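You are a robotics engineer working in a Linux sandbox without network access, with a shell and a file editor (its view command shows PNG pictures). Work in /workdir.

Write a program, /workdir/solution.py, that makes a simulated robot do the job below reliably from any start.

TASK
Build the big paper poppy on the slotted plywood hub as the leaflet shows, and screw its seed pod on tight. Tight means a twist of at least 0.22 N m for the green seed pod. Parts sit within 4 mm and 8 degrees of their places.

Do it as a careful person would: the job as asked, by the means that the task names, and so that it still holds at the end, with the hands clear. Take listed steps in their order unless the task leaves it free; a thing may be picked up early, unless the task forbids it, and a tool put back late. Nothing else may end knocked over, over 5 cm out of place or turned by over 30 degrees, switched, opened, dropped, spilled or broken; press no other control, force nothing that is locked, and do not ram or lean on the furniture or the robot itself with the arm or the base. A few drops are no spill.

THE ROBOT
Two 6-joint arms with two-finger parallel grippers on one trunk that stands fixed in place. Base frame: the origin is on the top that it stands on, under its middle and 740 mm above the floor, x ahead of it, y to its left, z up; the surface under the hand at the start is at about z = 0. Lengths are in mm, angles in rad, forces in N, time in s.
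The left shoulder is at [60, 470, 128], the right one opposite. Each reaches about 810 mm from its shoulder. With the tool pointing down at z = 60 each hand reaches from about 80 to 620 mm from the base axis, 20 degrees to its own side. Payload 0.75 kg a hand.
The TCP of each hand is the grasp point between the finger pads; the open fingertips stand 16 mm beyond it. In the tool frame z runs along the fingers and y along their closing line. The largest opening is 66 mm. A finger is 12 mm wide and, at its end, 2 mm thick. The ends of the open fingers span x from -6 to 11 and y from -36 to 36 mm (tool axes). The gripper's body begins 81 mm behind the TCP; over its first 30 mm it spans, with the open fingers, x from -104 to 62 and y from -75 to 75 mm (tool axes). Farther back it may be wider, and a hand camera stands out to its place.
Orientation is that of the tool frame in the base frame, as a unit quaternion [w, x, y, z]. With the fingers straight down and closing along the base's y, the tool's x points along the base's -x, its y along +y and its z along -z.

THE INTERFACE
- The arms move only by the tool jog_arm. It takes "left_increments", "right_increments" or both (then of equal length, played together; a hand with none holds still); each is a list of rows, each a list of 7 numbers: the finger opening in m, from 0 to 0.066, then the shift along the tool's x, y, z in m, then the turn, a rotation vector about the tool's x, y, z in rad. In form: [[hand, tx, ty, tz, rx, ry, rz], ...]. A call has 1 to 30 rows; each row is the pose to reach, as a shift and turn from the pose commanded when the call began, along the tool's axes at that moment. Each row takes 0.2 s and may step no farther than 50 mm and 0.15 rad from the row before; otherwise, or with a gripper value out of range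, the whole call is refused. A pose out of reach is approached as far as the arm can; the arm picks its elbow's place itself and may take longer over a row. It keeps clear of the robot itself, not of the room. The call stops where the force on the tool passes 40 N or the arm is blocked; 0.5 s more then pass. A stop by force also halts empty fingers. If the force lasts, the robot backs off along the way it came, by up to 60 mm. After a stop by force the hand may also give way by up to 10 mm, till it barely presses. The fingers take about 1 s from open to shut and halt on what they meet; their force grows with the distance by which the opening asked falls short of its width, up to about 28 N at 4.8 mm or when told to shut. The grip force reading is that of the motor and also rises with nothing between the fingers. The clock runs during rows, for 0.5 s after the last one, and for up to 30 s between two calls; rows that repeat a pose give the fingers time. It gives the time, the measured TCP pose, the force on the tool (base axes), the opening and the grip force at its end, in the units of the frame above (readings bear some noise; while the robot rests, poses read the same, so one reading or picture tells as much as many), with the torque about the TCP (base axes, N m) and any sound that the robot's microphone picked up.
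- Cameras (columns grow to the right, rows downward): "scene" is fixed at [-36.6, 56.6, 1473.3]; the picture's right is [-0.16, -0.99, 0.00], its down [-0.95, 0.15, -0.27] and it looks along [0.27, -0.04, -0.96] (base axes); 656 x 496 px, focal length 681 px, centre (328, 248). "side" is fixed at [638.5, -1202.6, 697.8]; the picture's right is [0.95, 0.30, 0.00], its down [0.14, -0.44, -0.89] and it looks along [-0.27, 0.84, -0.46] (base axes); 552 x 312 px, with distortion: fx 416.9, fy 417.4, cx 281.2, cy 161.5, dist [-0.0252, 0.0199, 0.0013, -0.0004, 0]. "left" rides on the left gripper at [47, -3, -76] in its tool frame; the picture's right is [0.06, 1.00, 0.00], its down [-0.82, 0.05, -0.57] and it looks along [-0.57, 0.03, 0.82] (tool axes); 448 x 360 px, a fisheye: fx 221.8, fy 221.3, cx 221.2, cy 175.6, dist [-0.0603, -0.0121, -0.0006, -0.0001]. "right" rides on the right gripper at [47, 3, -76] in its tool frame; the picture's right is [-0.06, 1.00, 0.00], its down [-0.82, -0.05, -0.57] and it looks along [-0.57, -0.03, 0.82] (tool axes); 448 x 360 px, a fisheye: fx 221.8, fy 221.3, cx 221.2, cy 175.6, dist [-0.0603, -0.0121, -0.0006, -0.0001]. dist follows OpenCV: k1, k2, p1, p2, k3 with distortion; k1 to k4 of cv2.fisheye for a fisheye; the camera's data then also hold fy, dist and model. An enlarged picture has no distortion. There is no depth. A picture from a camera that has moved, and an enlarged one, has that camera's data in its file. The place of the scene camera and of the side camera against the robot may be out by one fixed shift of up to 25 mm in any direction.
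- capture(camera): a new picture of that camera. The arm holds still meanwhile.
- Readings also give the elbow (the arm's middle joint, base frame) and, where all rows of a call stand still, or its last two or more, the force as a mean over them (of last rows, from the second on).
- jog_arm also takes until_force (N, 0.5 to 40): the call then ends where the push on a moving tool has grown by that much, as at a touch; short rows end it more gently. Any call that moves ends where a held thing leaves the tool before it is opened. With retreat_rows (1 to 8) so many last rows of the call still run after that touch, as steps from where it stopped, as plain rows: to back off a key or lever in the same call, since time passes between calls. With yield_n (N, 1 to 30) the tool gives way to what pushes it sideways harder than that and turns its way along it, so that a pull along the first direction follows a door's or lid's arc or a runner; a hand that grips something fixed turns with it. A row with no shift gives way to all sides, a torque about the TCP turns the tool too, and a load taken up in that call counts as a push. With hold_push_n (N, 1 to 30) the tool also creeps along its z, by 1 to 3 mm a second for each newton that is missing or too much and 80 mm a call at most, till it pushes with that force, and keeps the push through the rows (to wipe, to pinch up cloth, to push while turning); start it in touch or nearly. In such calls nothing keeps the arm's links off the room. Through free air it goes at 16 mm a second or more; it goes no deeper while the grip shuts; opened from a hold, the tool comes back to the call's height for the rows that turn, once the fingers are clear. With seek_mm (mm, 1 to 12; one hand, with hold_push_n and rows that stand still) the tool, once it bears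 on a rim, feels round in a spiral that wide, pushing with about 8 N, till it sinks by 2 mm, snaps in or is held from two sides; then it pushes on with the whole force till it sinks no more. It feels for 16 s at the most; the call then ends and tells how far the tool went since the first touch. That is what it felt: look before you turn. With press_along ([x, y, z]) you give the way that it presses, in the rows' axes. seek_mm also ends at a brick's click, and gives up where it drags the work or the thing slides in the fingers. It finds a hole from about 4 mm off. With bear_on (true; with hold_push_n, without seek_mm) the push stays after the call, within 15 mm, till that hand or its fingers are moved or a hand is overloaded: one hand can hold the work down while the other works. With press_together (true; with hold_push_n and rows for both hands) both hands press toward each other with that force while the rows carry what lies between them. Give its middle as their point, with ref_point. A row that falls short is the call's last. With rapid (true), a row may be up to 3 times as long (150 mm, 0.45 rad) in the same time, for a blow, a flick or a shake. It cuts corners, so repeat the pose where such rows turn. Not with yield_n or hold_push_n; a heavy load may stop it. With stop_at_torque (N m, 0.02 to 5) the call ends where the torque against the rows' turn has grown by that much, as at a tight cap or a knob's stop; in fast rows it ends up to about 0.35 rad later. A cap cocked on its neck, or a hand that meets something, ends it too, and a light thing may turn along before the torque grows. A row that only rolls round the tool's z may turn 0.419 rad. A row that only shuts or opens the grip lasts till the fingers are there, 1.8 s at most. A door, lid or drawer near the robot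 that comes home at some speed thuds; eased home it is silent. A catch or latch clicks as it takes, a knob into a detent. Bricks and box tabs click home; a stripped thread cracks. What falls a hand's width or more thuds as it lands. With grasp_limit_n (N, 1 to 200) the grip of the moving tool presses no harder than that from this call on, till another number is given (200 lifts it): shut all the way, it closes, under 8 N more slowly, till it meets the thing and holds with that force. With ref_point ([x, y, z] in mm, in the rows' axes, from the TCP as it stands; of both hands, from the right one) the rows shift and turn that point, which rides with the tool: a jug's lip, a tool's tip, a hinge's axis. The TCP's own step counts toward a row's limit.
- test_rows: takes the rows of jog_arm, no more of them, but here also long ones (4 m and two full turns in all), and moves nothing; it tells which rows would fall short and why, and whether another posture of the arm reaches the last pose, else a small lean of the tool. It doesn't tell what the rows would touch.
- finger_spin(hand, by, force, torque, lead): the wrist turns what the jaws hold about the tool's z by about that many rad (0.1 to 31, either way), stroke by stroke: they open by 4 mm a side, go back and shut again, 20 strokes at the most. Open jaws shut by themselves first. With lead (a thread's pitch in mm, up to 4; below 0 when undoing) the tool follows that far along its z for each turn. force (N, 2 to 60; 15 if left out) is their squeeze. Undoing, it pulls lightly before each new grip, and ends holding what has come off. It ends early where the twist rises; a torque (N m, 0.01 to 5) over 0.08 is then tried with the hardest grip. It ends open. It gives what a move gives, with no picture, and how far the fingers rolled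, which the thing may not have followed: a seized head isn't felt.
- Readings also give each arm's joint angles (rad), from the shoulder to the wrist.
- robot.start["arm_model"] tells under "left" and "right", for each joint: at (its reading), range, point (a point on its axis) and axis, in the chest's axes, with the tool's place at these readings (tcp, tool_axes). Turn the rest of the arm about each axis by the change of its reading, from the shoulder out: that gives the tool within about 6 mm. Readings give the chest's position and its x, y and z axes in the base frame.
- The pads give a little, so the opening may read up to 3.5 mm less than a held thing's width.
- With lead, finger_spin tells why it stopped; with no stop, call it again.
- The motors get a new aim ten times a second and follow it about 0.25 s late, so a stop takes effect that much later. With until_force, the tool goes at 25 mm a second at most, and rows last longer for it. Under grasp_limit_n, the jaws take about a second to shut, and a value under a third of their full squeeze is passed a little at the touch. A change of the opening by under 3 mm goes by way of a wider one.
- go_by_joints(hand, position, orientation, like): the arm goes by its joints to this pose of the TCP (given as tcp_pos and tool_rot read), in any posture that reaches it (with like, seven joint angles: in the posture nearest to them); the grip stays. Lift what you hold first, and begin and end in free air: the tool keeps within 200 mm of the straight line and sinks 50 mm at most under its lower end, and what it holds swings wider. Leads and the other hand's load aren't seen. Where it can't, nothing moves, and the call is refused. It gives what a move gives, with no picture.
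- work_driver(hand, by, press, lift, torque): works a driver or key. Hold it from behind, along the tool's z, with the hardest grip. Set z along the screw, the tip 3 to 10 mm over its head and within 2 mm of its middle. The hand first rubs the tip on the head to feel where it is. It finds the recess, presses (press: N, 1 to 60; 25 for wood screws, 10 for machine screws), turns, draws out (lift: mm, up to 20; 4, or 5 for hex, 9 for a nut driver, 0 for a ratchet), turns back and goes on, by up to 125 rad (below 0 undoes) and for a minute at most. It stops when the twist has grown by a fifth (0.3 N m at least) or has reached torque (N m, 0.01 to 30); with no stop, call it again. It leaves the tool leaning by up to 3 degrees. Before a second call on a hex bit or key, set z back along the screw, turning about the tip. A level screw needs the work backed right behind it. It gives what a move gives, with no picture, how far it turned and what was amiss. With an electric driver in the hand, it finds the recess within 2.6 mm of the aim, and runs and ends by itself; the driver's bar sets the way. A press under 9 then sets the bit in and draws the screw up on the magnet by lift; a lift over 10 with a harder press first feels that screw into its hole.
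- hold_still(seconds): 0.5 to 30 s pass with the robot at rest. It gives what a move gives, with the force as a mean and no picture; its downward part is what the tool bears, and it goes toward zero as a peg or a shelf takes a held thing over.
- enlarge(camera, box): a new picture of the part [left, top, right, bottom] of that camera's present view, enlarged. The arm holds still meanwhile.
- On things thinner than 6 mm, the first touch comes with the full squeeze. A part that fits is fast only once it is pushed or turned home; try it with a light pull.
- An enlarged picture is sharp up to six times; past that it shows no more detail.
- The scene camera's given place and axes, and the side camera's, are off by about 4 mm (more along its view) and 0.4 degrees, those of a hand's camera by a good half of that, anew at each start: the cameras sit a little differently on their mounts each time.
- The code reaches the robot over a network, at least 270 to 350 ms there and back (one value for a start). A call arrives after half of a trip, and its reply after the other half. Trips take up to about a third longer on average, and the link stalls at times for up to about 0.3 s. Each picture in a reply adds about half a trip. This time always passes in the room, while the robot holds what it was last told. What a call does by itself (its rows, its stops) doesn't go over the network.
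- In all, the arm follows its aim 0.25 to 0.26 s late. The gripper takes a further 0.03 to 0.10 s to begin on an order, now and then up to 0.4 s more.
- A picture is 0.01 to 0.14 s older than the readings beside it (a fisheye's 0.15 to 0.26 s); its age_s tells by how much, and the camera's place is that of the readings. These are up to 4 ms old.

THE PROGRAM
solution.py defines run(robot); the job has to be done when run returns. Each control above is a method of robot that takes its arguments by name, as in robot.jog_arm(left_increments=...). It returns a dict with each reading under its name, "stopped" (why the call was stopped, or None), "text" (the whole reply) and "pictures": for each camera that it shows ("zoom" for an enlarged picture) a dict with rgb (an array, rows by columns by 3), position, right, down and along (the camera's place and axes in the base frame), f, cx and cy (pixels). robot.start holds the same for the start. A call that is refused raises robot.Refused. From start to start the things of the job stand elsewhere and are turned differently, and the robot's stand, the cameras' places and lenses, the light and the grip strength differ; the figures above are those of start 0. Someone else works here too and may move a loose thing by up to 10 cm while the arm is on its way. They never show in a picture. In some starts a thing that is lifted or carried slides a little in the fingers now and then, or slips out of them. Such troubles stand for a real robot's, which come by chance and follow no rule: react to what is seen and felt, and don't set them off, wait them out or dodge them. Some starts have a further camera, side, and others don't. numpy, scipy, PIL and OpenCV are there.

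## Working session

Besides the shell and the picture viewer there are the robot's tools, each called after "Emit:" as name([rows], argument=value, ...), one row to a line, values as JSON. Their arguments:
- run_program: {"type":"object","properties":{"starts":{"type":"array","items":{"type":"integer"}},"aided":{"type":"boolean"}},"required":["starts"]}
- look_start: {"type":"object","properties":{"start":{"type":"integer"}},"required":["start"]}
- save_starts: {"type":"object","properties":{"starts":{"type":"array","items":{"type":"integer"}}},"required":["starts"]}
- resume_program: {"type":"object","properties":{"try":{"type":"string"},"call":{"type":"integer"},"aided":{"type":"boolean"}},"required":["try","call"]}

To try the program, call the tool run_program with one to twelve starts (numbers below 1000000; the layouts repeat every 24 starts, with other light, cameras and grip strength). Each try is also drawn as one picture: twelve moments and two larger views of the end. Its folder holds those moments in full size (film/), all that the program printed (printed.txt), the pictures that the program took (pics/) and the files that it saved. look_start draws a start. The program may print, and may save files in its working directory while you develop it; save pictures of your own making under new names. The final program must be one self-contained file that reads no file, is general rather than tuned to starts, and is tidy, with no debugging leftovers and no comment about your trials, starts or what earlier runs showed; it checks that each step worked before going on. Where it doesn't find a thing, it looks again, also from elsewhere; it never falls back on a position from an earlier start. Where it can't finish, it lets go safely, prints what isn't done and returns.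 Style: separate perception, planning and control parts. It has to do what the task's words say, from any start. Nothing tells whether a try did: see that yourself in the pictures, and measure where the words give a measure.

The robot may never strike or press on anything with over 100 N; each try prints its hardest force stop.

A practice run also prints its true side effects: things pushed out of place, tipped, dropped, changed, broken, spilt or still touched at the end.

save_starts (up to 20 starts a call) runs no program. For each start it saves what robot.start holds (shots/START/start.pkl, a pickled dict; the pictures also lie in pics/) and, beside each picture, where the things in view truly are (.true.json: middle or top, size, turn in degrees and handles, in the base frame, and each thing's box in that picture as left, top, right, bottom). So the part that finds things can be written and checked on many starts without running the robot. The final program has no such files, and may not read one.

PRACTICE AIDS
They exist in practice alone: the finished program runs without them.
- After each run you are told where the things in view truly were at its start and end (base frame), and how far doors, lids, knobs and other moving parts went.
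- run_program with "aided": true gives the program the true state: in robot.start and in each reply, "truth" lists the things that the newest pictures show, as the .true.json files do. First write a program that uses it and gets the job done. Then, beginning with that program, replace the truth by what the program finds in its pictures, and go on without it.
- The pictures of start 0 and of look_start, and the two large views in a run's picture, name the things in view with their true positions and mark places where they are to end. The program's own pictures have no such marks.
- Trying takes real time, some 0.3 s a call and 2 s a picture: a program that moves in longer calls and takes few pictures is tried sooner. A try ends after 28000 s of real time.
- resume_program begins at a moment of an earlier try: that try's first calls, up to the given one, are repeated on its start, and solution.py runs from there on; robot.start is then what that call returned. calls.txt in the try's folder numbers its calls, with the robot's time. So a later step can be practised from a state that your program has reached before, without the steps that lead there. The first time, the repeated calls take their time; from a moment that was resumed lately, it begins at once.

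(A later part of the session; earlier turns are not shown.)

Emit:
run_program(starts=[77,18,17,48,75,79,82,86,87,88,94,95], aided=true)

```text
start 77: the program ran to its end; ended at 1331 s after 741 calls; force stops 0; side effects: none; picture: runs/045_start77/film.png
truly, at the start (base frame, mm): slotted plywood hub middle [468.0, -26.0, 30.0], turned -11.0 degrees; large red petal middle [255.0, 377.0, 8.0], turned 108.0 degrees; large red petal middle [455.0, 413.0, 8.0], turned 55.0 degrees; large red petal middle [150.0, 183.0, 8.0], turned -139.0 degrees; large red petal middle [457.0, 194.0, 36.0], turned 90.0 degrees; small orange petal middle [96.0, -247.0, 9.0], turned -67.0 degrees; small orange petal middle [451.0, -210.0, 24.0], turned -109.0 degrees; small orange petal middle [272.0, -473.0, 9.0], turned 45.0 degrees; small orange petal middle [413.0, -510.0, 9.0], turned -82.0 degrees; black stamen ring middle [178.0, 11.0, 6.0], turned 108.0 degrees; green seed pod middle [295.0, 7.0, 15.0], turned -52.0 degrees; small petal board middle [367.0, -299.0, 14.0], turned -90.0 degrees; large petal board middle [371.0, 213.0, 14.0], turned -90.0 degrees; leaflet middle [683.0, 39.0, 133.0], turned -91.0 degrees
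truly, at the end (base frame, mm): slotted plywood hub middle [236.0, -30.0, 30.0], turned 52.0 degrees; large red petal middle [171.0, -114.0, 30.0], turned -128.0 degrees; large red petal middle [319.0, -96.0, 30.0], turned -38.0 degrees; large red petal middle [153.0, 35.0, 30.0], turned 142.0 degrees; large red petal middle [301.0, 54.0, 30.0], turned 52.0 degrees; small orange petal middle [228.0, 41.0, 49.0], turned 97.0 degrees; small orange petal middle [307.0, -21.0, 49.0], turned 7.0 degrees; small orange petal middle [245.0, -101.0, 49.0], turned -83.0 degrees; small orange petal middle [165.0, -40.0, 49.0], turned -172.0 degrees; black stamen ring middle [236.0, -30.0, 44.0], turned -19.0 degrees; green seed pod middle [236.0, -30.0, 65.0], turned 153.0 degrees; large petal board middle [370.0, 214.0, 14.0], turned -90.0 degrees; small petal board middle [367.0, -299.0, 14.0], turned -90.0 degrees; leaflet middle [683.0, 39.0, 133.0], turned -91.0 degrees
1270 The poppy is built, and its seed pod has borne a twist of 0.30 N m.
1330 ne 2911, in preload
    arm.roll(-0.9,0.1);mz.append(round(float(arm.moment[2]),2));arm.relax();arm.grip(48);a.append(ang())
                                                                                                  ~~~^^
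  File "solution.py", line 2905, in ang
    b.measure_pod(arm,0);t=[truth_pose(x) for x in _TRUTH[0] if 'pod' in x['name']][0]
    ~~~~~~~~~~~~~^^^^^^^
  File "solution.py", line 2768, in g
    r=f(self,*a,**k)
  File "solution.py", line 2502, in measure_pod
    self.measure_flower(view, 6)
    ~~~~~~~~~~~~~~~~~~~^^^^^^^^^
  File "solution.py", line 2254, in measure_flower
    raise Setback("the hub isn't where it was")
<run_path>.Setback: the hub isn't where it was

start 18: the program ran to its end; ended at 1306 s after 691 calls; force stops 0; side effects: none; picture: runs/045_start18/film.png
truly, at the start (base frame, mm): slotted plywood hub middle [406.0, -93.0, 30.0], turned -50.0 degrees; large red petal middle [113.0, 307.0, 8.0], turned 93.0 degrees; large red petal middle [453.0, 343.0, 8.0], turned -38.0 degrees; large red petal middle [285.0, 94.0, 36.0], turned 90.0 degrees; large red petal middle [457.0, 94.0, 36.0], turned 90.0 degrees; small orange petal middle [179.0, -40.0, 9.0], turned 103.0 degrees; small orange petal middle [469.0, -419.0, 53.0], turned -100.0 degrees; small orange petal middle [120.0, -210.0, 9.0], turned -112.0 degrees; small orange petal middle [526.0, -538.0, 9.0], turned 87.0 degrees; black stamen ring middle [280.0, -251.0, 6.0], turned 1.0 degrees; green seed pod middle [427.0, -246.0, 15.0], turned -13.0 degrees; large petal board middle [371.0, 113.0, 14.0], turned -90.0 degrees; small petal board middle [398.0, -425.0, 14.0], turned -100.0 degrees; leaflet middle [655.0, -223.0, 133.0], turned -86.0 degrees
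truly, at the end (base frame, mm): slotted plywood hub middle [225.0, -94.0, 30.0], turned 38.0 degrees; large red petal middle [289.0, -178.0, 30.0], turned -52.0 degrees; large red petal middle [308.0, -29.0, 30.0], turned 38.0 degrees; large red petal middle [160.0, -10.0, 30.0], turned 128.0 degrees; large red petal middle [141.0, -159.0, 30.0], turned -142.0 degrees; small orange petal middle [235.0, -23.0, 49.0], turned 82.0 degrees; small orange petal middle [215.0, -165.0, 49.0], turned -97.0 degrees; small orange petal middle [154.0, -85.0, 49.0], turned 173.0 degrees; small orange petal middle [296.0, -103.0, 49.0], turned -7.0 degrees; black stamen ring middle [225.0, -94.0, 44.0], turned 118.0 degrees; green seed pod middle [225.0, -94.0, 65.0], turned -29.0 degrees; large petal board middle [369.0, 111.0, 14.0], turned -90.0 degrees; small petal board middle [398.0, -425.0, 14.0], turned -100.0 degrees; leaflet middle [655.0, -223.0, 133.0], turned -86.0 degrees
1242 The poppy is built, and its seed pod has borne a twist of 0.34 N m.
1304 ne 2911, in preload
    arm.roll(-0.9,0.1);mz.append(round(float(arm.moment[2]),2));arm.relax();arm.grip(48);a.append(ang())
                                                                                                  ~~~^^
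  File "solution.py", line 2905, in ang
    b.measure_pod(arm,0);t=[truth_pose(x) for x in _TRUTH[0] if 'pod' in x['name']][0]
    ~~~~~~~~~~~~~^^^^^^^
  File "solution.py", line 2768, in g
    r=f(self,*a,**k)
  File "solution.py", line 2502, in measure_pod
    self.measure_flower(view, 6)
    ~~~~~~~~~~~~~~~~~~~^^^^^^^^^
  File "solution.py", line 2254, in measure_flower
    raise Setback("the hub isn't where it was")
<run_path>.Setback: the hub isn't where it was

start 17: the program ran to its end; ended at 1756 s after 940 calls; force stops 0; side effects: none; picture: runs/045_start17/film.png
truly, at the start (base frame, mm): slotted plywood hub middle [355.0, -1.0, 30.0], turned -176.0 degrees; large red petal middle [234.0, 505.0, 8.0], turned 53.0 degrees; large red petal middle [537.0, 503.0, 8.0], turned 74.0 degrees; large red petal middle [301.0, 253.0, 36.0], turned 74.0 degrees; large red petal middle [466.0, 207.0, 36.0], turned 74.0 degrees; small orange petal middle [173.0, 1.0, 9.0], turned -70.0 degrees; small orange petal middle [509.0, -176.0, 9.0], turned -65.0 degrees; small orange petal middle [126.0, -283.0, 23.0], turned 71.0 degrees; small orange petal middle [525.0, -368.0, 9.0], turned -102.0 degrees; black stamen ring middle [142.0, 233.0, 6.0], turned 138.0 degrees; green seed pod middle [511.0, 43.0, 15.0], turned -74.0 degrees; small petal board middle [245.0, -223.0, 14.0], turned -118.0 degrees; large petal board middle [389.0, 248.0, 14.0], turned -106.0 degrees; leaflet middle [712.0, 49.0, 133.0], turned -89.0 degrees
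truly, at the end (base frame, mm): slotted plywood hub middle [363.0, 40.0, 30.0], turned -87.0 degrees; large red petal middle [469.0, 46.0, 30.0], turned 3.0 degrees; large red petal middle [357.0, 146.0, 30.0], turned 93.0 degrees; large red petal middle [257.0, 34.0, 30.0], turned -177.0 degrees; large red petal middle [369.0, -66.0, 30.0], turned -87.0 degrees; small orange petal middle [416.0, -8.0, 49.0], turned -42.0 degrees; small orange petal middle [310.0, 87.0, 49.0], turned 138.0 degrees; small orange petal middle [316.0, -14.0, 49.0], turned -131.0 degrees; small orange petal middle [410.0, 94.0, 49.0], turned 49.0 degrees; black stamen ring middle [364.0, 41.0, 44.0], turned 50.0 degrees; green seed pod middle [363.0, 40.0, 65.0], turned -101.0 degrees; large petal board middle [387.0, 250.0, 14.0], turned -106.0 degrees; small petal board middle [245.0, -223.0, 14.0], turned -118.0 degrees; leaflet middle [712.0, 49.0, 133.0], turned -89.0 degrees
118 Setback: the seed pod has moved.
1422 Setback: the seed pod won't screw down.
1693 The poppy is built, and its seed pod has borne a twist of 0.27 N m.
1755 ne 2911, in preload
    arm.roll(-0.9,0.1);mz.append(round(float(arm.moment[2]),2));arm.relax();arm.grip(48);a.append(ang())
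                                                                                                  ~~~^^
  File "solution.py", line 2905, in ang
    b.measure_pod(arm,0);t=[truth_pose(x) for x in _TRUTH[0] if 'pod' in x['name']][0]
    ~~~~~~~~~~~~~^^^^^^^
  File "solution.py", line 2768, in g
    r=f(self,*a,**k)
  File "solution.py", line 2502, in measure_pod
    self.measure_flower(view, 6)
    ~~~~~~~~~~~~~~~~~~~^^^^^^^^^
  File "solution.py", line 2254, in measure_flower
    raise Setback("the hub isn't where it was")
<run_path>.Setback: the hub isn't where it was

start 48: the program ran to its end; ended at 1294 s after 679 calls; force stops 0; side effects: none; picture: runs/045_start48/film.png
truly, at the start (base frame, mm): slotted plywood hub middle [425.0, -102.0, 30.0], turned 90.0 degrees; large red petal middle [220.0, 317.0, 36.0], turned 104.0 degrees; large red petal middle [519.0, 356.0, 8.0], turned 90.0 degrees; large red petal middle [255.0, 175.0, 36.0], turned 104.0 degrees; large red petal middle [439.0, 183.0, 22.0], turned -162.0 degrees; small orange petal middle [271.0, -9.0, 9.0], turned -7.0 degrees; small orange petal middle [478.0, -261.0, 9.0], turned -78.0 degrees; small orange petal middle [50.0, -302.0, 9.0], turned -123.0 degrees; small orange petal middle [515.0, -406.0, 9.0], turned -104.0 degrees; black stamen ring middle [440.0, 27.0, 6.0], turned 145.0 degrees; green seed pod middle [180.0, -105.0, 15.0], turned -108.0 degrees; large petal board middle [334.0, 214.0, 14.0], turned -76.0 degrees; small petal board middle [354.0, -304.0, 14.0], turned -90.0 degrees; leaflet middle [682.0, 4.0, 133.0], turned -92.0 degrees
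truly, at the end (base frame, mm): slotted plywood hub middle [278.0, -45.0, 30.0], turned 82.0 degrees; large red petal middle [173.0, -30.0, 30.0], turned 172.0 degrees; large red petal middle [383.0, -60.0, 30.0], turned -8.0 degrees; large red petal middle [263.0, -150.0, 30.0], turned -98.0 degrees; large red petal middle [293.0, 60.0, 30.0], turned 82.0 degrees; small orange petal middle [235.0, 13.0, 49.0], turned 127.0 degrees; small orange petal middle [220.0, -88.0, 49.0], turned -143.0 degrees; small orange petal middle [336.0, -3.0, 49.0], turned 37.0 degrees; small orange petal middle [320.0, -103.0, 49.0], turned -53.0 degrees; black stamen ring middle [278.0, -45.0, 44.0], turned 13.0 degrees; green seed pod middle [278.0, -45.0, 65.0], turned 57.0 degrees; large petal board middle [333.0, 216.0, 14.0], turned -77.0 degrees; small petal board middle [354.0, -304.0, 14.0], turned -90.0 degrees; leaflet middle [682.0, 4.0, 133.0], turned -92.0 degrees
1216 The poppy is built, and its seed pod has borne a twist of 0.39 N m.
1290 PRELOAD undo [-0.36, -0.36, -0.32, -0.24, -0.17, -0.13] undone 66 beyond seat stop 7.2

start 75: the program ran to its end; ended at 1188 s after 607 calls; force stops 0; side effects: none; picture: runs/045_start75/film.png
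truly, at the start (base frame, mm): slotted plywood hub middle [475.0, -131.0, 30.0], turned -84.0 degrees; large red petal middle [187.0, 322.0, 8.0], turned 117.0 degrees; large red petal middle [502.0, 375.0, 8.0], turned 128.0 degrees; large red petal middle [318.0, 93.0, 36.0], turned 93.0 degrees; large red petal middle [490.0, 101.0, 36.0], turned 93.0 degrees; small orange petal middle [109.0, -281.0, 9.0], turned 116.0 degrees; small orange petal middle [492.0, -309.0, 12.0], turned -69.0 degrees; small orange petal middle [212.0, -565.0, 9.0], turned 108.0 degrees; small orange petal middle [565.0, -495.0, 9.0], turned 116.0 degrees; black stamen ring middle [153.0, 101.0, 6.0], turned 172.0 degrees; green seed pod middle [342.0, -181.0, 15.0], turned 166.0 degrees; small petal board middle [381.0, -383.0, 14.0], turned -104.0 degrees; large petal board middle [403.0, 116.0, 14.0], turned -87.0 degrees; leaflet middle [696.0, -151.0, 133.0], turned -89.0 degrees; notebook middle [690.0, -720.0, 7.0], turned -82.0 degrees
truly, at the end (base frame, mm): slotted plywood hub middle [227.0, -74.0, 30.0], turned -84.0 degrees; large red petal middle [239.0, -180.0, 30.0], turned -84.0 degrees; large red petal middle [215.0, 31.0, 30.0], turned 96.0 degrees; large red petal middle [332.0, -62.0, 30.0], turned 6.0 degrees; large red petal middle [122.0, -86.0, 30.0], turned -174.0 degrees; small orange petal middle [272.0, -19.0, 49.0], turned 51.0 degrees; small orange petal middle [283.0, -119.0, 49.0], turned -39.0 degrees; small orange petal middle [182.0, -130.0, 49.0], turned -129.0 degrees; small orange petal middle [171.0, -29.0, 49.0], turned 141.0 degrees; black stamen ring middle [228.0, -74.0, 44.0], turned -5.0 degrees; green seed pod middle [227.0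, -74.0, 65.0], turned -11.0 degrees; large petal board middle [400.0, 116.0, 14.0], turned -87.0 degrees; small petal board middle [381.0, -383.0, 14.0], turned -104.0 degrees
1110 The poppy is built, and its seed pod has borne a twist of 0.48 N m.
1185 PRELOAD undo [-0.45, -0.44, -0.42, -0.36, -0.21, -0.09] undone 66 beyond seat stop 12.3

start 79: the program ran to its end; ended at 1261 s after 671 calls; force stops 0; side effects: none; picture: runs/045_start79/film.png
truly, at the start (base frame, mm): slotted plywood hub middle [385.0, 59.0, 30.0], turned -174.0 degrees; large red petal middle [297.0, 477.0, 8.0], turned -12.0 degrees; large red petal middle [588.0, 440.0, 8.0], turned -174.0 degrees; large red petal middle [95.0, 219.0, 8.0], turned 167.0 degrees; large red petal middle [466.0, 252.0, 36.0], turned 92.0 degrees; small orange petal middle [123.0, -144.0, 9.0], turned -124.0 degrees; small orange petal middle [472.0, -165.0, 22.0], turned 136.0 degrees; small orange petal middle [270.0, -391.0, 9.0], turned -15.0 degrees; small orange petal middle [432.0, -416.0, 9.0], turned 130.0 degrees; black stamen ring middle [176.0, 12.0, 6.0], turned -5.0 degrees; green seed pod middle [516.0, -32.0, 15.0], turned -140.0 degrees; large petal board middle [379.0, 269.0, 14.0], turned -88.0 degrees; small petal board middle [354.0, -204.0, 14.0], turned -90.0 degrees; leaflet middle [686.0, 7.0, 133.0], turned -83.0 degrees
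truly, at the end (base frame, mm): slotted plywood hub middle [294.0, 34.0, 30.0], turned 166.0 degrees; large red petal middle [396.0, 8.0, 30.0], turned -14.0 degrees; large red petal middle [268.0, -69.0, 30.0], turned -104.0 degrees; large red petal middle [191.0, 60.0, 30.0], turned 166.0 degrees; large red petal middle [320.0, 137.0, 30.0], turned 76.0 degrees; small orange petal middle [258.0, 96.0, 49.0], turned 121.0 degrees; small orange petal middle [232.0, -2.0, 49.0], turned -149.0 degrees; small orange petal middle [330.0, -28.0, 49.0], turned -59.0 degrees; small orange petal middle [356.0, 70.0, 49.0], turned 31.0 degrees; black stamen ring middle [294.0, 34.0, 44.0], turned 144.0 degrees; green seed pod middle [294.0, 34.0, 65.0], turned -159.0 degrees; small petal board middle [354.0, -204.0, 14.0], turned -90.0 degrees; large petal board middle [375.0, 272.0, 14.0], turned -88.0 degrees; leaflet middle [686.0, 7.0, 133.0], turned -83.0 degrees
397 Setback: something has slipped in the left hand.
513 Setback: the small petal can't be fitted as it sits in the fingers.
829 Setback: the right arm stopped: stopped in row 9 (right hand): the held thing left the tool; the commanded pose is now the measured one.
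1174 The poppy is built, and its seed pod has borne a twist of 0.43 N m.
1257 PRELOAD undo [-0.44, -0.34, -0.26, -0.22, -0.16, -0.13] undone 68 beyond seat stop 8.0

start 82: the program ran to its end; ended at 1407 s after 746 calls; force stops 0; side effects: none; picture: runs/045_start82/film.png
truly, at the start (base frame, mm): slotted plywood hub middle [370.0, 5.0, 30.0], turned 92.0 degrees; large red petal middle [274.0, 444.0, 10.0], turned -16.0 degrees; large red petal middle [544.0, 539.0, 8.0], turned 36.0 degrees; large red petal middle [281.0, 197.0, 23.0], turned 102.0 degrees; large red petal middle [451.0, 287.0, 17.0], turned -144.0 degrees; small orange petal middle [171.0, -120.0, 9.0], turned -36.0 degrees; small orange petal middle [465.0, -164.0, 17.0], turned -177.0 degrees; small orange petal middle [218.0, -341.0, 9.0], turned 102.0 degrees; small orange petal middle [390.0, -406.0, 9.0], turned -103.0 degrees; black stamen ring middle [76.0, 182.0, 6.0], turned 25.0 degrees; green seed pod middle [496.0, 60.0, 15.0], turned 73.0 degrees; small petal board middle [354.0, -204.0, 14.0], turned -90.0 degrees; large petal board middle [359.0, 306.0, 14.0], turned -87.0 degrees; leaflet middle [671.0, 129.0, 133.0], turned -96.0 degrees
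truly, at the end (base frame, mm): slotted plywood hub middle [253.0, 49.0, 30.0], turned 136.0 degrees; large red petal middle [329.0, -25.0, 30.0], turned -44.0 degrees; large red petal middle [179.0, -26.0, 30.0], turned -134.0 degrees; large red petal middle [178.0, 123.0, 30.0], turned 136.0 degrees; large red petal middle [327.0, 125.0, 30.0], turned 46.0 degrees; small orange petal middle [254.0, -22.0, 49.0], turned -90.0 degrees; small orange petal middle [253.0, 121.0, 49.0], turned 91.0 degrees; small orange petal middle [182.0, 49.0, 49.0], turned -179.0 degrees; small orange petal middle [325.0, 50.0, 49.0], turned 0.0 degrees; black stamen ring middle [253.0, 49.0, 44.0], turned -111.0 degrees; green seed pod middle [253.0, 49.0, 65.0], turned -90.0 degrees; small petal board middle [354.0, -204.0, 14.0], turned -90.0 degrees; large petal board middle [359.0, 306.0, 14.0], turned -87.0 degrees; leaflet middle [671.0, 129.0, 133.0], turned -96.0 degrees
1343 The poppy is built, and its seed pod has borne a twist of 0.38 N m.
1406 ne 2911, in preload
    arm.roll(-0.9,0.1);mz.append(round(float(arm.moment[2]),2));arm.relax();arm.grip(48);a.append(ang())
                                                                                                  ~~~^^
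  File "solution.py", line 2905, in ang
    b.measure_pod(arm,0);t=[truth_pose(x) for x in _TRUTH[0] if 'pod' in x['name']][0]
    ~~~~~~~~~~~~~^^^^^^^
  File "solution.py", line 2768, in g
    r=f(self,*a,**k)
  File "solution.py", line 2502, in measure_pod
    self.measure_flower(view, 6)
    ~~~~~~~~~~~~~~~~~~~^^^^^^^^^
  File "solution.py", line 2254, in measure_flower
    raise Setback("the hub isn't where it was")
<run_path>.Setback: the hub isn't where it was

start 86: the program ran to its end; ended at 1258 s after 658 calls; force stops 0; side effects: none; picture: runs/045_start86/film.png
truly, at the start (base frame, mm): slotted plywood hub middle [300.0, -50.0, 30.0], turned -90.0 degrees; large red petal middle [250.0, 394.0, 8.0], turned 84.0 degrees; large red petal middle [408.0, 357.0, 8.0], turned -1.0 degrees; large red petal middle [217.0, 214.0, 36.0], turned 79.0 degrees; large red petal middle [385.0, 180.0, 36.0], turned 79.0 degrees; small orange petal middle [69.0, -198.0, 9.0], turned 24.0 degrees; small orange petal middle [481.0, -63.0, 9.0], turned 61.0 degrees; small orange petal middle [213.0, -400.0, 12.0], turned -30.0 degrees; small orange petal middle [464.0, -338.0, 9.0], turned -23.0 degrees; black stamen ring middle [177.0, -37.0, 6.0], turned -10.0 degrees; green seed pod middle [410.0, 33.0, 15.0], turned 74.0 degrees; large petal board middle [305.0, 215.0, 14.0], turned -101.0 degrees; small petal board middle [304.0, -304.0, 14.0], turned -90.0 degrees; leaflet middle [663.0, -78.0, 133.0], turned -89.0 degrees
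truly, at the end (base frame, mm): slotted plywood hub middle [262.0, -42.0, 30.0], turned -119.0 degrees; large red petal middle [210.0, -134.0, 30.0], turned -119.0 degrees; large red petal middle [315.0, 50.0, 30.0], turned 61.0 degrees; large red petal middle [170.0, 10.0, 30.0], turned 151.0 degrees; large red petal middle [354.0, -94.0, 30.0], turned -29.0 degrees; small orange petal middle [193.0, -62.0, 49.0], turned -164.0 degrees; small orange petal middle [331.0, -23.0, 49.0], turned 16.0 degrees; small orange petal middle [243.0, 27.0, 49.0], turned 106.0 degrees; small orange petal middle [281.0, -111.0, 49.0], turned -74.0 degrees; black stamen ring middle [263.0, -43.0, 44.0], turned 121.0 degrees; green seed pod middle [262.0, -42.0, 65.0], turned -142.0 degrees; small petal board middle [309.0, -294.0, 14.0], turned -93.0 degrees; large petal board middle [304.0, 217.0, 14.0], turned -102.0 degrees; leaflet middle [663.0, -78.0, 133.0], turned -89.0 degrees
529 Setback: the small petal can't be fitted as it sits in the fingers.
1179 The poppy is built, and its seed pod has borne a twist of 0.51 N m.
1255 PRELOAD undo [-0.49, -0.47, -0.4, -0.29, -0.19, -0.12] undone 67 beyond seat stop 10.4

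start 87: the program ran to its end; ended at 1344 s after 696 calls; force stops 0; side effects: none; picture: runs/045_start87/film.png
truly, at the start (base frame, mm): slotted plywood hub middle [336.0, 39.0, 30.0], turned -179.0 degrees; large red petal middle [255.0, 519.0, 8.0], turned -164.0 degrees; large red petal middle [474.0, 549.0, 8.0], turned 179.0 degrees; large red petal middle [182.0, 257.0, 16.0], turned -79.0 degrees; large red petal middle [401.0, 232.0, 36.0], turned 80.0 degrees; small orange petal middle [305.0, -142.0, 53.0], turned -89.0 degrees; small orange petal middle [520.0, 40.0, 9.0], turned -43.0 degrees; small orange petal middle [164.0, -319.0, 9.0], turned 156.0 degrees; small orange petal middle [540.0, -328.0, 9.0], turned 108.0 degrees; black stamen ring middle [174.0, -1.0, 6.0], turned -169.0 degrees; green seed pod middle [525.0, -114.0, 15.0], turned -153.0 degrees; small petal board middle [375.0, -159.0, 14.0], turned -89.0 degrees; large petal board middle [319.0, 265.0, 14.0], turned -100.0 degrees; leaflet middle [699.0, 40.0, 133.0], turned -89.0 degrees
truly, at the end (base frame, mm): slotted plywood hub middle [241.0, 77.0, 30.0], turned 163.0 degrees; large red petal middle [342.0, 46.0, 30.0], turned -17.0 degrees; large red petal middle [140.0, 110.0, 30.0], turned 163.0 degrees; large red petal middle [273.0, 178.0, 30.0], turned 73.0 degrees; large red petal middle [209.0, -24.0, 30.0], turned -107.0 degrees; small orange petal middle [274.0, 14.0, 49.0], turned -62.0 degrees; small orange petal middle [178.0, 45.0, 49.0], turned -152.0 degrees; small orange petal middle [305.0, 111.0, 49.0], turned 28.0 degrees; small orange petal middle [208.0, 141.0, 49.0], turned 118.0 degrees; black stamen ring middle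 [241.0, 78.0, 44.0], turned 175.0 degrees; green seed pod middle [241.0, 77.0, 65.0], turned -114.0 degrees; large petal board middle [319.0, 265.0, 14.0], turned -100.0 degrees; small petal board middle [375.0, -159.0, 14.0], turned -89.0 degrees
1265 The poppy is built, and its seed pod has borne a twist of 0.34 N m.
1340 PRELOAD undo [-0.29, -0.34, -0.47, -0.49, -0.45, -0.09] undone 56 beyond seat stop 11.9

start 88: the program ran to its end; ended at 1422 s after 803 calls; force stops 0; side effects: none; picture: runs/045_start88/film.png
truly, at the start (base frame, mm): slotted plywood hub middle [141.0, 108.0, 30.0], turned 1.0 degrees; large red petal middle [204.0, 603.0, 8.0], turned 80.0 degrees; large red petal middle [407.0, 490.0, 36.0], turned 90.0 degrees; large red petal middle [46.0, 305.0, 8.0], turned -122.0 degrees; large red petal middle [434.0, 301.0, 21.0], turned 159.0 degrees; small orange petal middle [117.0, -158.0, 9.0], turned -167.0 degrees; small orange petal middle [473.0, 85.0, 9.0], turned 94.0 degrees; small orange petal middle [170.0, -327.0, 9.0], turned 12.0 degrees; small orange petal middle [483.0, -290.0, 9.0], turned -5.0 degrees; black stamen ring middle [138.0, -40.0, 6.0], turned 103.0 degrees; green seed pod middle [307.0, 108.0, 15.0], turned -170.0 degrees; notebook middle [640.0, -470.0, 7.0], turned -82.0 degrees; large petal board middle [321.0, 363.0, 14.0], turned -90.0 degrees; small petal board middle [304.0, -154.0, 14.0], turned -90.0 degrees
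truly, at the end (base frame, mm): slotted plywood hub middle [256.0, 72.0, 30.0], turned 84.0 degrees; large red petal middle [150.0, 83.0, 30.0], turned 174.0 degrees; large red petal middle [361.0, 60.0, 30.0], turned -6.0 degrees; large red petal middle [267.0, 177.0, 30.0], turned 84.0 degrees; large red petal middle [244.0, -34.0, 30.0], turned -96.0 degrees; small orange petal middle [200.0, 27.0, 49.0], turned -141.0 degrees; small orange petal middle [299.0, 15.0, 49.0], turned -53.0 degrees; small orange petal middle [310.0, 118.0, 49.0], turned 41.0 degrees; small orange petal middle [211.0, 128.0, 49.0], turned 129.0 degrees; black stamen ring middle [256.0, 71.0, 44.0], turned 14.0 degrees; green seed pod middle [256.0, 72.0, 65.0], turned 61.0 degrees; small petal board middle [304.0, -154.0, 14.0], turned -90.0 degrees; large petal board middle [319.0, 363.0, 14.0], turned -89.0 degrees; leaflet middle [667.0, 69.0, 133.0], turned -90.0 degrees
1363 The poppy is built, and its seed pod has borne a twist of 0.33 N m.
1421 ne 2911, in preload
    arm.roll(-0.9,0.1);mz.append(round(float(arm.moment[2]),2));arm.relax();arm.grip(48);a.append(ang())
                                                                                                  ~~~^^
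  File "solution.py", line 2905, in ang
    b.measure_pod(arm,0);t=[truth_pose(x) for x in _TRUTH[0] if 'pod' in x['name']][0]
    ~~~~~~~~~~~~~^^^^^^^
  File "solution.py", line 2768, in g
    r=f(self,*a,**k)
  File "solution.py", line 2502, in measure_pod
    self.measure_flower(view, 6)
    ~~~~~~~~~~~~~~~~~~~^^^^^^^^^
  File "solution.py", line 2254, in measure_flower
    raise Setback("the hub isn't where it was")
<run_path>.Setback: the hub isn't where it was

start 94: the program ran to its end; ended at 1164 s after 608 calls; force stops 0; side effects: none; picture: runs/045_start94/film.png
truly, at the start (base frame, mm): slotted plywood hub middle [314.0, -1.0, 30.0], turned 0.0 degrees; large red petal middle [285.0, 511.0, 8.0], turned 33.0 degrees; large red petal middle [617.0, 381.0, 8.0], turned -92.0 degrees; large red petal middle [273.0, 273.0, 36.0], turned 87.0 degrees; large red petal middle [465.0, 187.0, 18.0], turned 67.0 degrees; small orange petal middle [155.0, -120.0, 9.0], turned -9.0 degrees; small orange petal middle [508.0, -174.0, 9.0], turned -32.0 degrees; small orange petal middle [209.0, -246.0, 9.0], turned 114.0 degrees; small orange petal middle [399.0, -375.0, 9.0], turned 154.0 degrees; black stamen ring middle [295.0, 121.0, 6.0], turned 100.0 degrees; green seed pod middle [492.0, -31.0, 15.0], turned -20.0 degrees; small petal board middle [336.0, -188.0, 14.0], turned -89.0 degrees; large petal board middle [360.0, 286.0, 14.0], turned -93.0 degrees; leaflet middle [699.0, -68.0, 133.0], turned -86.0 degrees
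truly, at the end (base frame, mm): slotted plywood hub middle [261.0, 63.0, 30.0], turned 22.0 degrees; large red petal middle [163.0, 23.0, 30.0], turned -158.0 degrees; large red petal middle [222.0, 161.0, 30.0], turned 112.0 degrees; large red petal middle [359.0, 102.0, 30.0], turned 22.0 degrees; large red petal middle [301.0, -35.0, 30.0], turned -68.0 degrees; small orange petal middle [327.0, 34.0, 49.0], turned -23.0 degrees; small orange petal middle [289.0, 128.0, 49.0], turned 67.0 degrees; small orange petal middle [195.0, 90.0, 49.0], turned 157.0 degrees; small orange petal middle [233.0, -3.0, 49.0], turned -113.0 degrees; black stamen ring middle [261.0, 63.0, 44.0], turned -56.0 degrees; green seed pod middle [261.0, 63.0, 65.0], turned -93.0 degrees; large petal board middle [359.0, 287.0, 14.0], turned -94.0 degrees; small petal board middle [336.0, -188.0, 14.0], turned -89.0 degrees
1086 The poppy is built, and its seed pod has borne a twist of 0.37 N m.
1160 PRELOAD undo [-0.37, -0.29, -0.24, -0.23, -0.14, -0.07] undone 69 beyond seat stop 6.2

start 95: the program ran to its end; ended at 1130 s after 595 calls; force stops 0; side effects: none; picture: runs/045_start95/film.png
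truly, at the start (base frame, mm): slotted plywood hub middle [394.0, 168.0, 30.0], turned -103.0 degrees; large red petal middle [297.0, 594.0, 8.0], turned 111.0 degrees; large red petal middle [508.0, 561.0, 8.0], turned 8.0 degrees; large red petal middle [223.0, 347.0, 36.0], turned 89.0 degrees; large red petal middle [395.0, 344.0, 36.0], turned 89.0 degrees; small orange petal middle [168.0, 28.0, 9.0], turned 0.0 degrees; small orange petal middle [423.0, -86.0, 53.0], turned -90.0 degrees; small orange petal middle [200.0, -286.0, 9.0], turned -12.0 degrees; small orange petal middle [510.0, -294.0, 9.0], turned -15.0 degrees; black stamen ring middle [233.0, 165.0, 6.0], turned -3.0 degrees; green seed pod middle [386.0, 40.0, 15.0], turned -83.0 degrees; small petal board middle [354.0, -104.0, 14.0], turned -90.0 degrees; large petal board middle [309.0, 364.0, 14.0], turned -91.0 degrees; leaflet middle [607.0, 148.0, 133.0], turned -94.0 degrees
truly, at the end (base frame, mm): slotted plywood hub middle [226.0, 74.0, 30.0], turned -98.0 degrees; large red petal middle [121.0, 89.0, 30.0], turned 172.0 degrees; large red petal middle [331.0, 58.0, 30.0], turned -8.0 degrees; large red petal middle [241.0, 179.0, 30.0], turned 82.0 degrees; large red petal middle [210.0, -31.0, 30.0], turned -98.0 degrees; small orange petal middle [284.0, 116.0, 49.0], turned 36.0 degrees; small orange petal middle [168.0, 32.0, 49.0], turned -144.0 degrees; small orange petal middle [184.0, 132.0, 49.0], turned 126.0 degrees; small orange petal middle [268.0, 16.0, 49.0], turned -54.0 degrees; black stamen ring middle [226.0, 74.0, 44.0], turned 166.0 degrees; green seed pod middle [226.0, 74.0, 65.0], turned 87.0 degrees; small petal board middle [353.0, -104.0, 14.0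], turned -90.0 degrees; large petal board middle [307.0, 365.0, 14.0], turned -91.0 degrees; leaflet middle [607.0, 148.0, 133.0], turned -94.0 degrees
1053 The poppy is built, and its seed pod has borne a twist of 0.46 N m.
1126 PRELOAD undo [-0.5, -0.4, -0.33, -0.24, -0.22, -0.1] undone 68 beyond seat stop 12.2
```

```bash
cd /workdir/runs; for s in 77 18 17 82 88 94; do echo == $s; grep -E "roll|PRINT|gap" 045_start$s/log.txt | tail -14 | cut -c1-150; done; cat ../dev/t_twist.py
```

```text
== 77
1237   gap 32.50 19.40
1240   roll 2.75 (0.1, 1.25) {'stop_at_torque': 0.16} stopped True j6 -2.70 Mz -0.21 [1.4 3.4 1.9] z 76.06
1244   roll 0.16 (0.03,) {} stopped False j6 -2.55 Mz 0.25 [ 0.1  0.6 13.2] z 73.92
1248   roll 0.16 (0.03,) {} stopped False j6 -2.40 Mz 0.35 [ 1.2  1.1 14.9] z 70.89
1251   roll 0.16 (0.03,) {} stopped False j6 -2.26 Mz 0.34 [ 0.7  0.8 14.8] z 65.05
1270 PRINT The poppy is built, and its seed pod has borne a twist of 0.30 N m.
1316   gap 32.80 20.50
1319   roll -0.06 (0.03,) {} stopped False j6 -1.50 Mz -0.25 [ 1.  -0.5 14.6] z 74.06
1321   roll -0.06 (0.03,) {} stopped False j6 -1.56 Mz -0.37 [ 0.3  0.9 13.9] z 72.83
1322   roll -0.06 (0.03,) {} stopped False j6 -1.62 Mz -0.31 [ 0.3  1.4 12.1] z 72.02
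1324   roll -0.06 (0.03,) {} stopped False j6 -1.68 Mz -0.32 [-0.6  0.  11.6] z 71.37
1325   roll -0.06 (0.03,) {} stopped False j6 -1.74 Mz -0.19 [ 1.   1.3 14.4] z 70.50
1330 PRINT ne 2911, in preload
    arm.roll(-0.9,0.1);mz.append(round(float(arm.moment[2]),2));arm.relax();arm.grip(48);a.append(ang())
== 18
1204   roll 0.16 (0.03,) {} stopped False j6 -2.10 Mz 0.32 [ 0.  -0.8 16.1] z 65.30
1216   gap 32.60 23.00
1218   roll 2.75 (0.1, 1.25) {'stop_at_torque': 0.16} stopped True j6 -2.70 Mz -0.03 [ 0.  -0.6  0.8] z 76.77
1223   roll 0.16 (0.03,) {} stopped False j6 -2.57 Mz 0.39 [ 0.1  0.3 12.5] z 75.20
1227   roll -0.18 () {} stopped False j6 -2.75 Mz -0.02 [ 0.6 -0.7 -0.9] z 75.51
1242 PRINT The poppy is built, and its seed pod has borne a twist of 0.34 N m.
1290   gap 32.40 23.10
1293   roll -0.06 (0.03,) {} stopped False j6 -1.49 Mz -0.39 [-0.2 -0.2 15.3] z 75.06
1295   roll -0.06 (0.03,) {} stopped False j6 -1.54 Mz -0.37 [ 0.3  2.  13.1] z 74.39
1296   roll -0.06 (0.03,) {} stopped False j6 -1.61 Mz -0.34 [ 0.4  2.4 14.5] z 73.92
1298   roll -0.06 (0.03,) {} stopped False j6 -1.67 Mz -0.23 [ 0.2  0.5 11.4] z 72.93
1299   roll -0.06 (0.03,) {} stopped False j6 -1.72 Mz -0.35 [ 0.   1.1 13. ] z 72.47
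1304 PRINT ne 2911, in preload
    arm.roll(-0.9,0.1);mz.append(round(float(arm.moment[2]),2));arm.relax();arm.grip(48);a.append(ang())
== 17
1648   roll 0.16 (0.03,) {} stopped False j6 -2.32 Mz 0.33 [-0.3 -1.3 12.3] z 65.57
1664   gap 32.60 23.80
1667   roll 2.75 (0.1, 1.25) {'stop_at_torque': 0.16} stopped True j6 -2.60 Mz -0.11 [ 0.3 -0.7  0.3] z 75.40
1672   roll 0.16 (0.03,) {} stopped False j6 -2.46 Mz 0.28 [ 0.8 -2.5 13.1] z 72.50
1676   roll 0.16 (0.03,) {} stopped False j6 -2.32 Mz 0.39 [-0.2 -1.5 13. ] z 66.26
1693 PRINT The poppy is built, and its seed pod has borne a twist of 0.27 N m.
1740   gap 32.40 24.50
1743   roll -0.06 (0.03,) {} stopped False j6 -1.51 Mz -0.32 [ 2.1 -2.4 12.9] z 73.99
1744   roll -0.06 (0.03,) {} stopped False j6 -1.57 Mz -0.22 [ 1.4 -1.7 13.9] z 73.08
1746   roll -0.06 (0.03,) {} stopped False j6 -1.63 Mz -0.26 [ 0.4 -2.5 11.3] z 72.11
1747   roll -0.06 (0.03,) {} stopped False j6 -1.69 Mz -0.33 [ 2.3 -3.2 12. ] z 71.47
1749   roll -0.06 (0.03,) {} stopped False j6 -1.75 Mz -0.39 [ 1.  -2.3 11.4] z 71.09
1755 PRINT ne 2911, in preload
    arm.roll(-0.9,0.1);mz.append(round(float(arm.moment[2]),2));arm.relax();arm.grip(48);a.append(ang())
== 82
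1305   roll 0.16 (0.03,) {} stopped False j6 -2.27 Mz 0.23 [ 0.7 -2.7 18.1] z 66.71
1316   gap 32.70 25.30
1319   roll 2.75 (0.1, 1.25) {'stop_at_torque': 0.16} stopped True j6 -2.69 Mz -0.07 [-0.3  1.5 -0.1] z 76.76
1324   roll 0.16 (0.03,) {} stopped False j6 -2.55 Mz 0.31 [-1.4  1.5 15.8] z 74.90
1327   roll 0.16 (0.03,) {} stopped False j6 -2.41 Mz 0.40 [ 0.6 -2.5 16.7] z 72.71
1343 PRINT The poppy is built, and its seed pod has borne a twist of 0.38 N m.
1392   gap 32.50 24.90
1395   roll -0.06 (0.03,) {} stopped False j6 -1.49 Mz -0.38 [ 0.8  0.9 15.4] z 74.67
1396   roll -0.06 (0.03,) {} stopped False j6 -1.54 Mz -0.44 [ 1.   1.6 16.6] z 73.76
1398   roll -0.06 (0.03,) {} stopped False j6 -1.61 Mz -0.37 [ 1.   0.3 15.4] z 73.13
1399   roll -0.06 (0.03,) {} stopped False j6 -1.67 Mz -0.37 [ 1.7 -0.9 13.7] z 72.68
1401   roll -0.06 (0.03,) {} stopped False j6 -1.73 Mz -0.36 [ 0.2  0.8 12.6] z 71.98
1406 PRINT ne 2911, in preload
    arm.roll(-0.9,0.1);mz.append(round(float(arm.moment[2]),2));arm.relax();arm.grip(48);a.append(ang())
== 88
1322   roll 0.16 (0.03,) {} stopped False j6 -2.46 Mz 0.33 [ 0.1 -1.6 10.9] z 67.78
1326   roll 0.16 (0.03,) {} stopped False j6 -2.33 Mz 0.40 [-1.1  1.2 15.6] z 66.39
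1341   gap 32.40 20.10
1344   roll 2.75 (0.1, 1.25) {'stop_at_torque': 0.16} stopped True j6 -2.53 Mz -0.10 [-2.1  1.8  0.5] z 74.50
1348   roll 0.16 (0.03,) {} stopped False j6 -2.39 Mz 0.43 [-1.1 -0.1 10.4] z 68.25
1363 PRINT The poppy is built, and its seed pod has borne a twist of 0.33 N m.
1408   gap 32.70 20.10
1411   roll -0.06 (0.03,) {} stopped False j6 -1.50 Mz -0.15 [ 0.4  0.7 13.7] z 75.33
1412   roll -0.06 (0.03,) {} stopped False j6 -1.55 Mz -0.25 [ 2.1  0.2 10.5] z 74.32
1413   roll -0.06 (0.03,) {} stopped False j6 -1.62 Mz -0.28 [0.9 0.2 9.4] z 73.53
1415   roll -0.06 (0.03,) {} stopped False j6 -1.68 Mz -0.32 [ 0.3 -1.6  7.7] z 72.65
1416   roll -0.06 (0.03,) {} stopped False j6 -1.74 Mz -0.24 [ 0.4 -0.5  7.5] z 72.16
1421 PRINT ne 2911, in preload
    arm.roll(-0.9,0.1);mz.append(round(float(arm.moment[2]),2));arm.relax();arm.grip(48);a.append(ang())
== 94
1064   gap 32.30 29.90
1067   roll 2.75 (0.1, 1.25) {'stop_at_torque': 0.16} stopped True j6 -2.72 Mz -0.11 [-0.1  0.8  0.2] z 78.55
1071   roll 0.16 (0.03,) {} stopped False j6 -2.59 Mz 0.47 [ 0.7 -2.9 15.9] z 76.95
1075   roll -0.16 () {} stopped False j6 -2.75 Mz -0.05 [-2.2  3.3 -0.8] z 77.53
1086 PRINT The poppy is built, and its seed pod has borne a twist of 0.37 N m.
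1132   gap 32.40 29.90
1135   roll -0.06 (0.03,) {} stopped False j6 -1.49 Mz -0.37 [ 0.3  2.  15.9] z 77.19
1136   roll -0.06 (0.03,) {} stopped False j6 -1.55 Mz -0.29 [ 1.1  0.  16.5] z 77.18
1138   roll -0.06 (0.03,) {} stopped False j6 -1.62 Mz -0.24 [-0.5  1.7 14.5] z 77.03
1139   roll -0.06 (0.03,) {} stopped False j6 -1.68 Mz -0.23 [-0.1  0.1 18.2] z 77.03
1140   roll -0.06 (0.03,) {} stopped False j6 -1.73 Mz -0.14 [ 1.2 -0.9 18.1] z 77.04
1152   gap 32.10 29.60
1158   roll 2.75 (0.1, 1.25) {'stop_at_torque': 0.16} stopped True j6 -1.67 Mz -0.15 [ 0.5 -1.   0.1] z 78.07
1160 PRINT PRELOAD undo [-0.37, -0.29, -0.24, -0.23, -0.14, -0.07] undone 69 beyond seat stop 6.2
import glob,re,numpy as np
for f in sorted(glob.glob('/workdir/runs/03[1-7]_*/log.txt')+glob.glob('/workdir/runs/04*/log.txt')):
    seq=[];mz=[];g=0
    for l in open(f):
        m=re.search(r'pod height (\S+) \[.*?yaw (\S+) tilt.*T\[\S+ \S+ (\S+) \| yaw (\S+)',l)
        if m: seq.append((float(m[1]),(float(m[2])-float(m[4])),max(mz,default=0),float(m[3])));mz=[]
        m=re.search(r'roll 0.16.*Mz (\S+)',l)
        if m: mz.append(float(m[1]))
        m=re.search(r'gap \S+ (\S+)',l)
        if m: g=float(m[1])
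    if len(seq)<5: continue
    a0=seq[0][1]
    print(f[14:-8],'grip %.0f'%g,'z0',seq[0][3],' '.join('%.0f%s'%((a-a0)%360,'(%.2f)'%m if m else '') for h,a,m,z in seq[1:])[:170])
```

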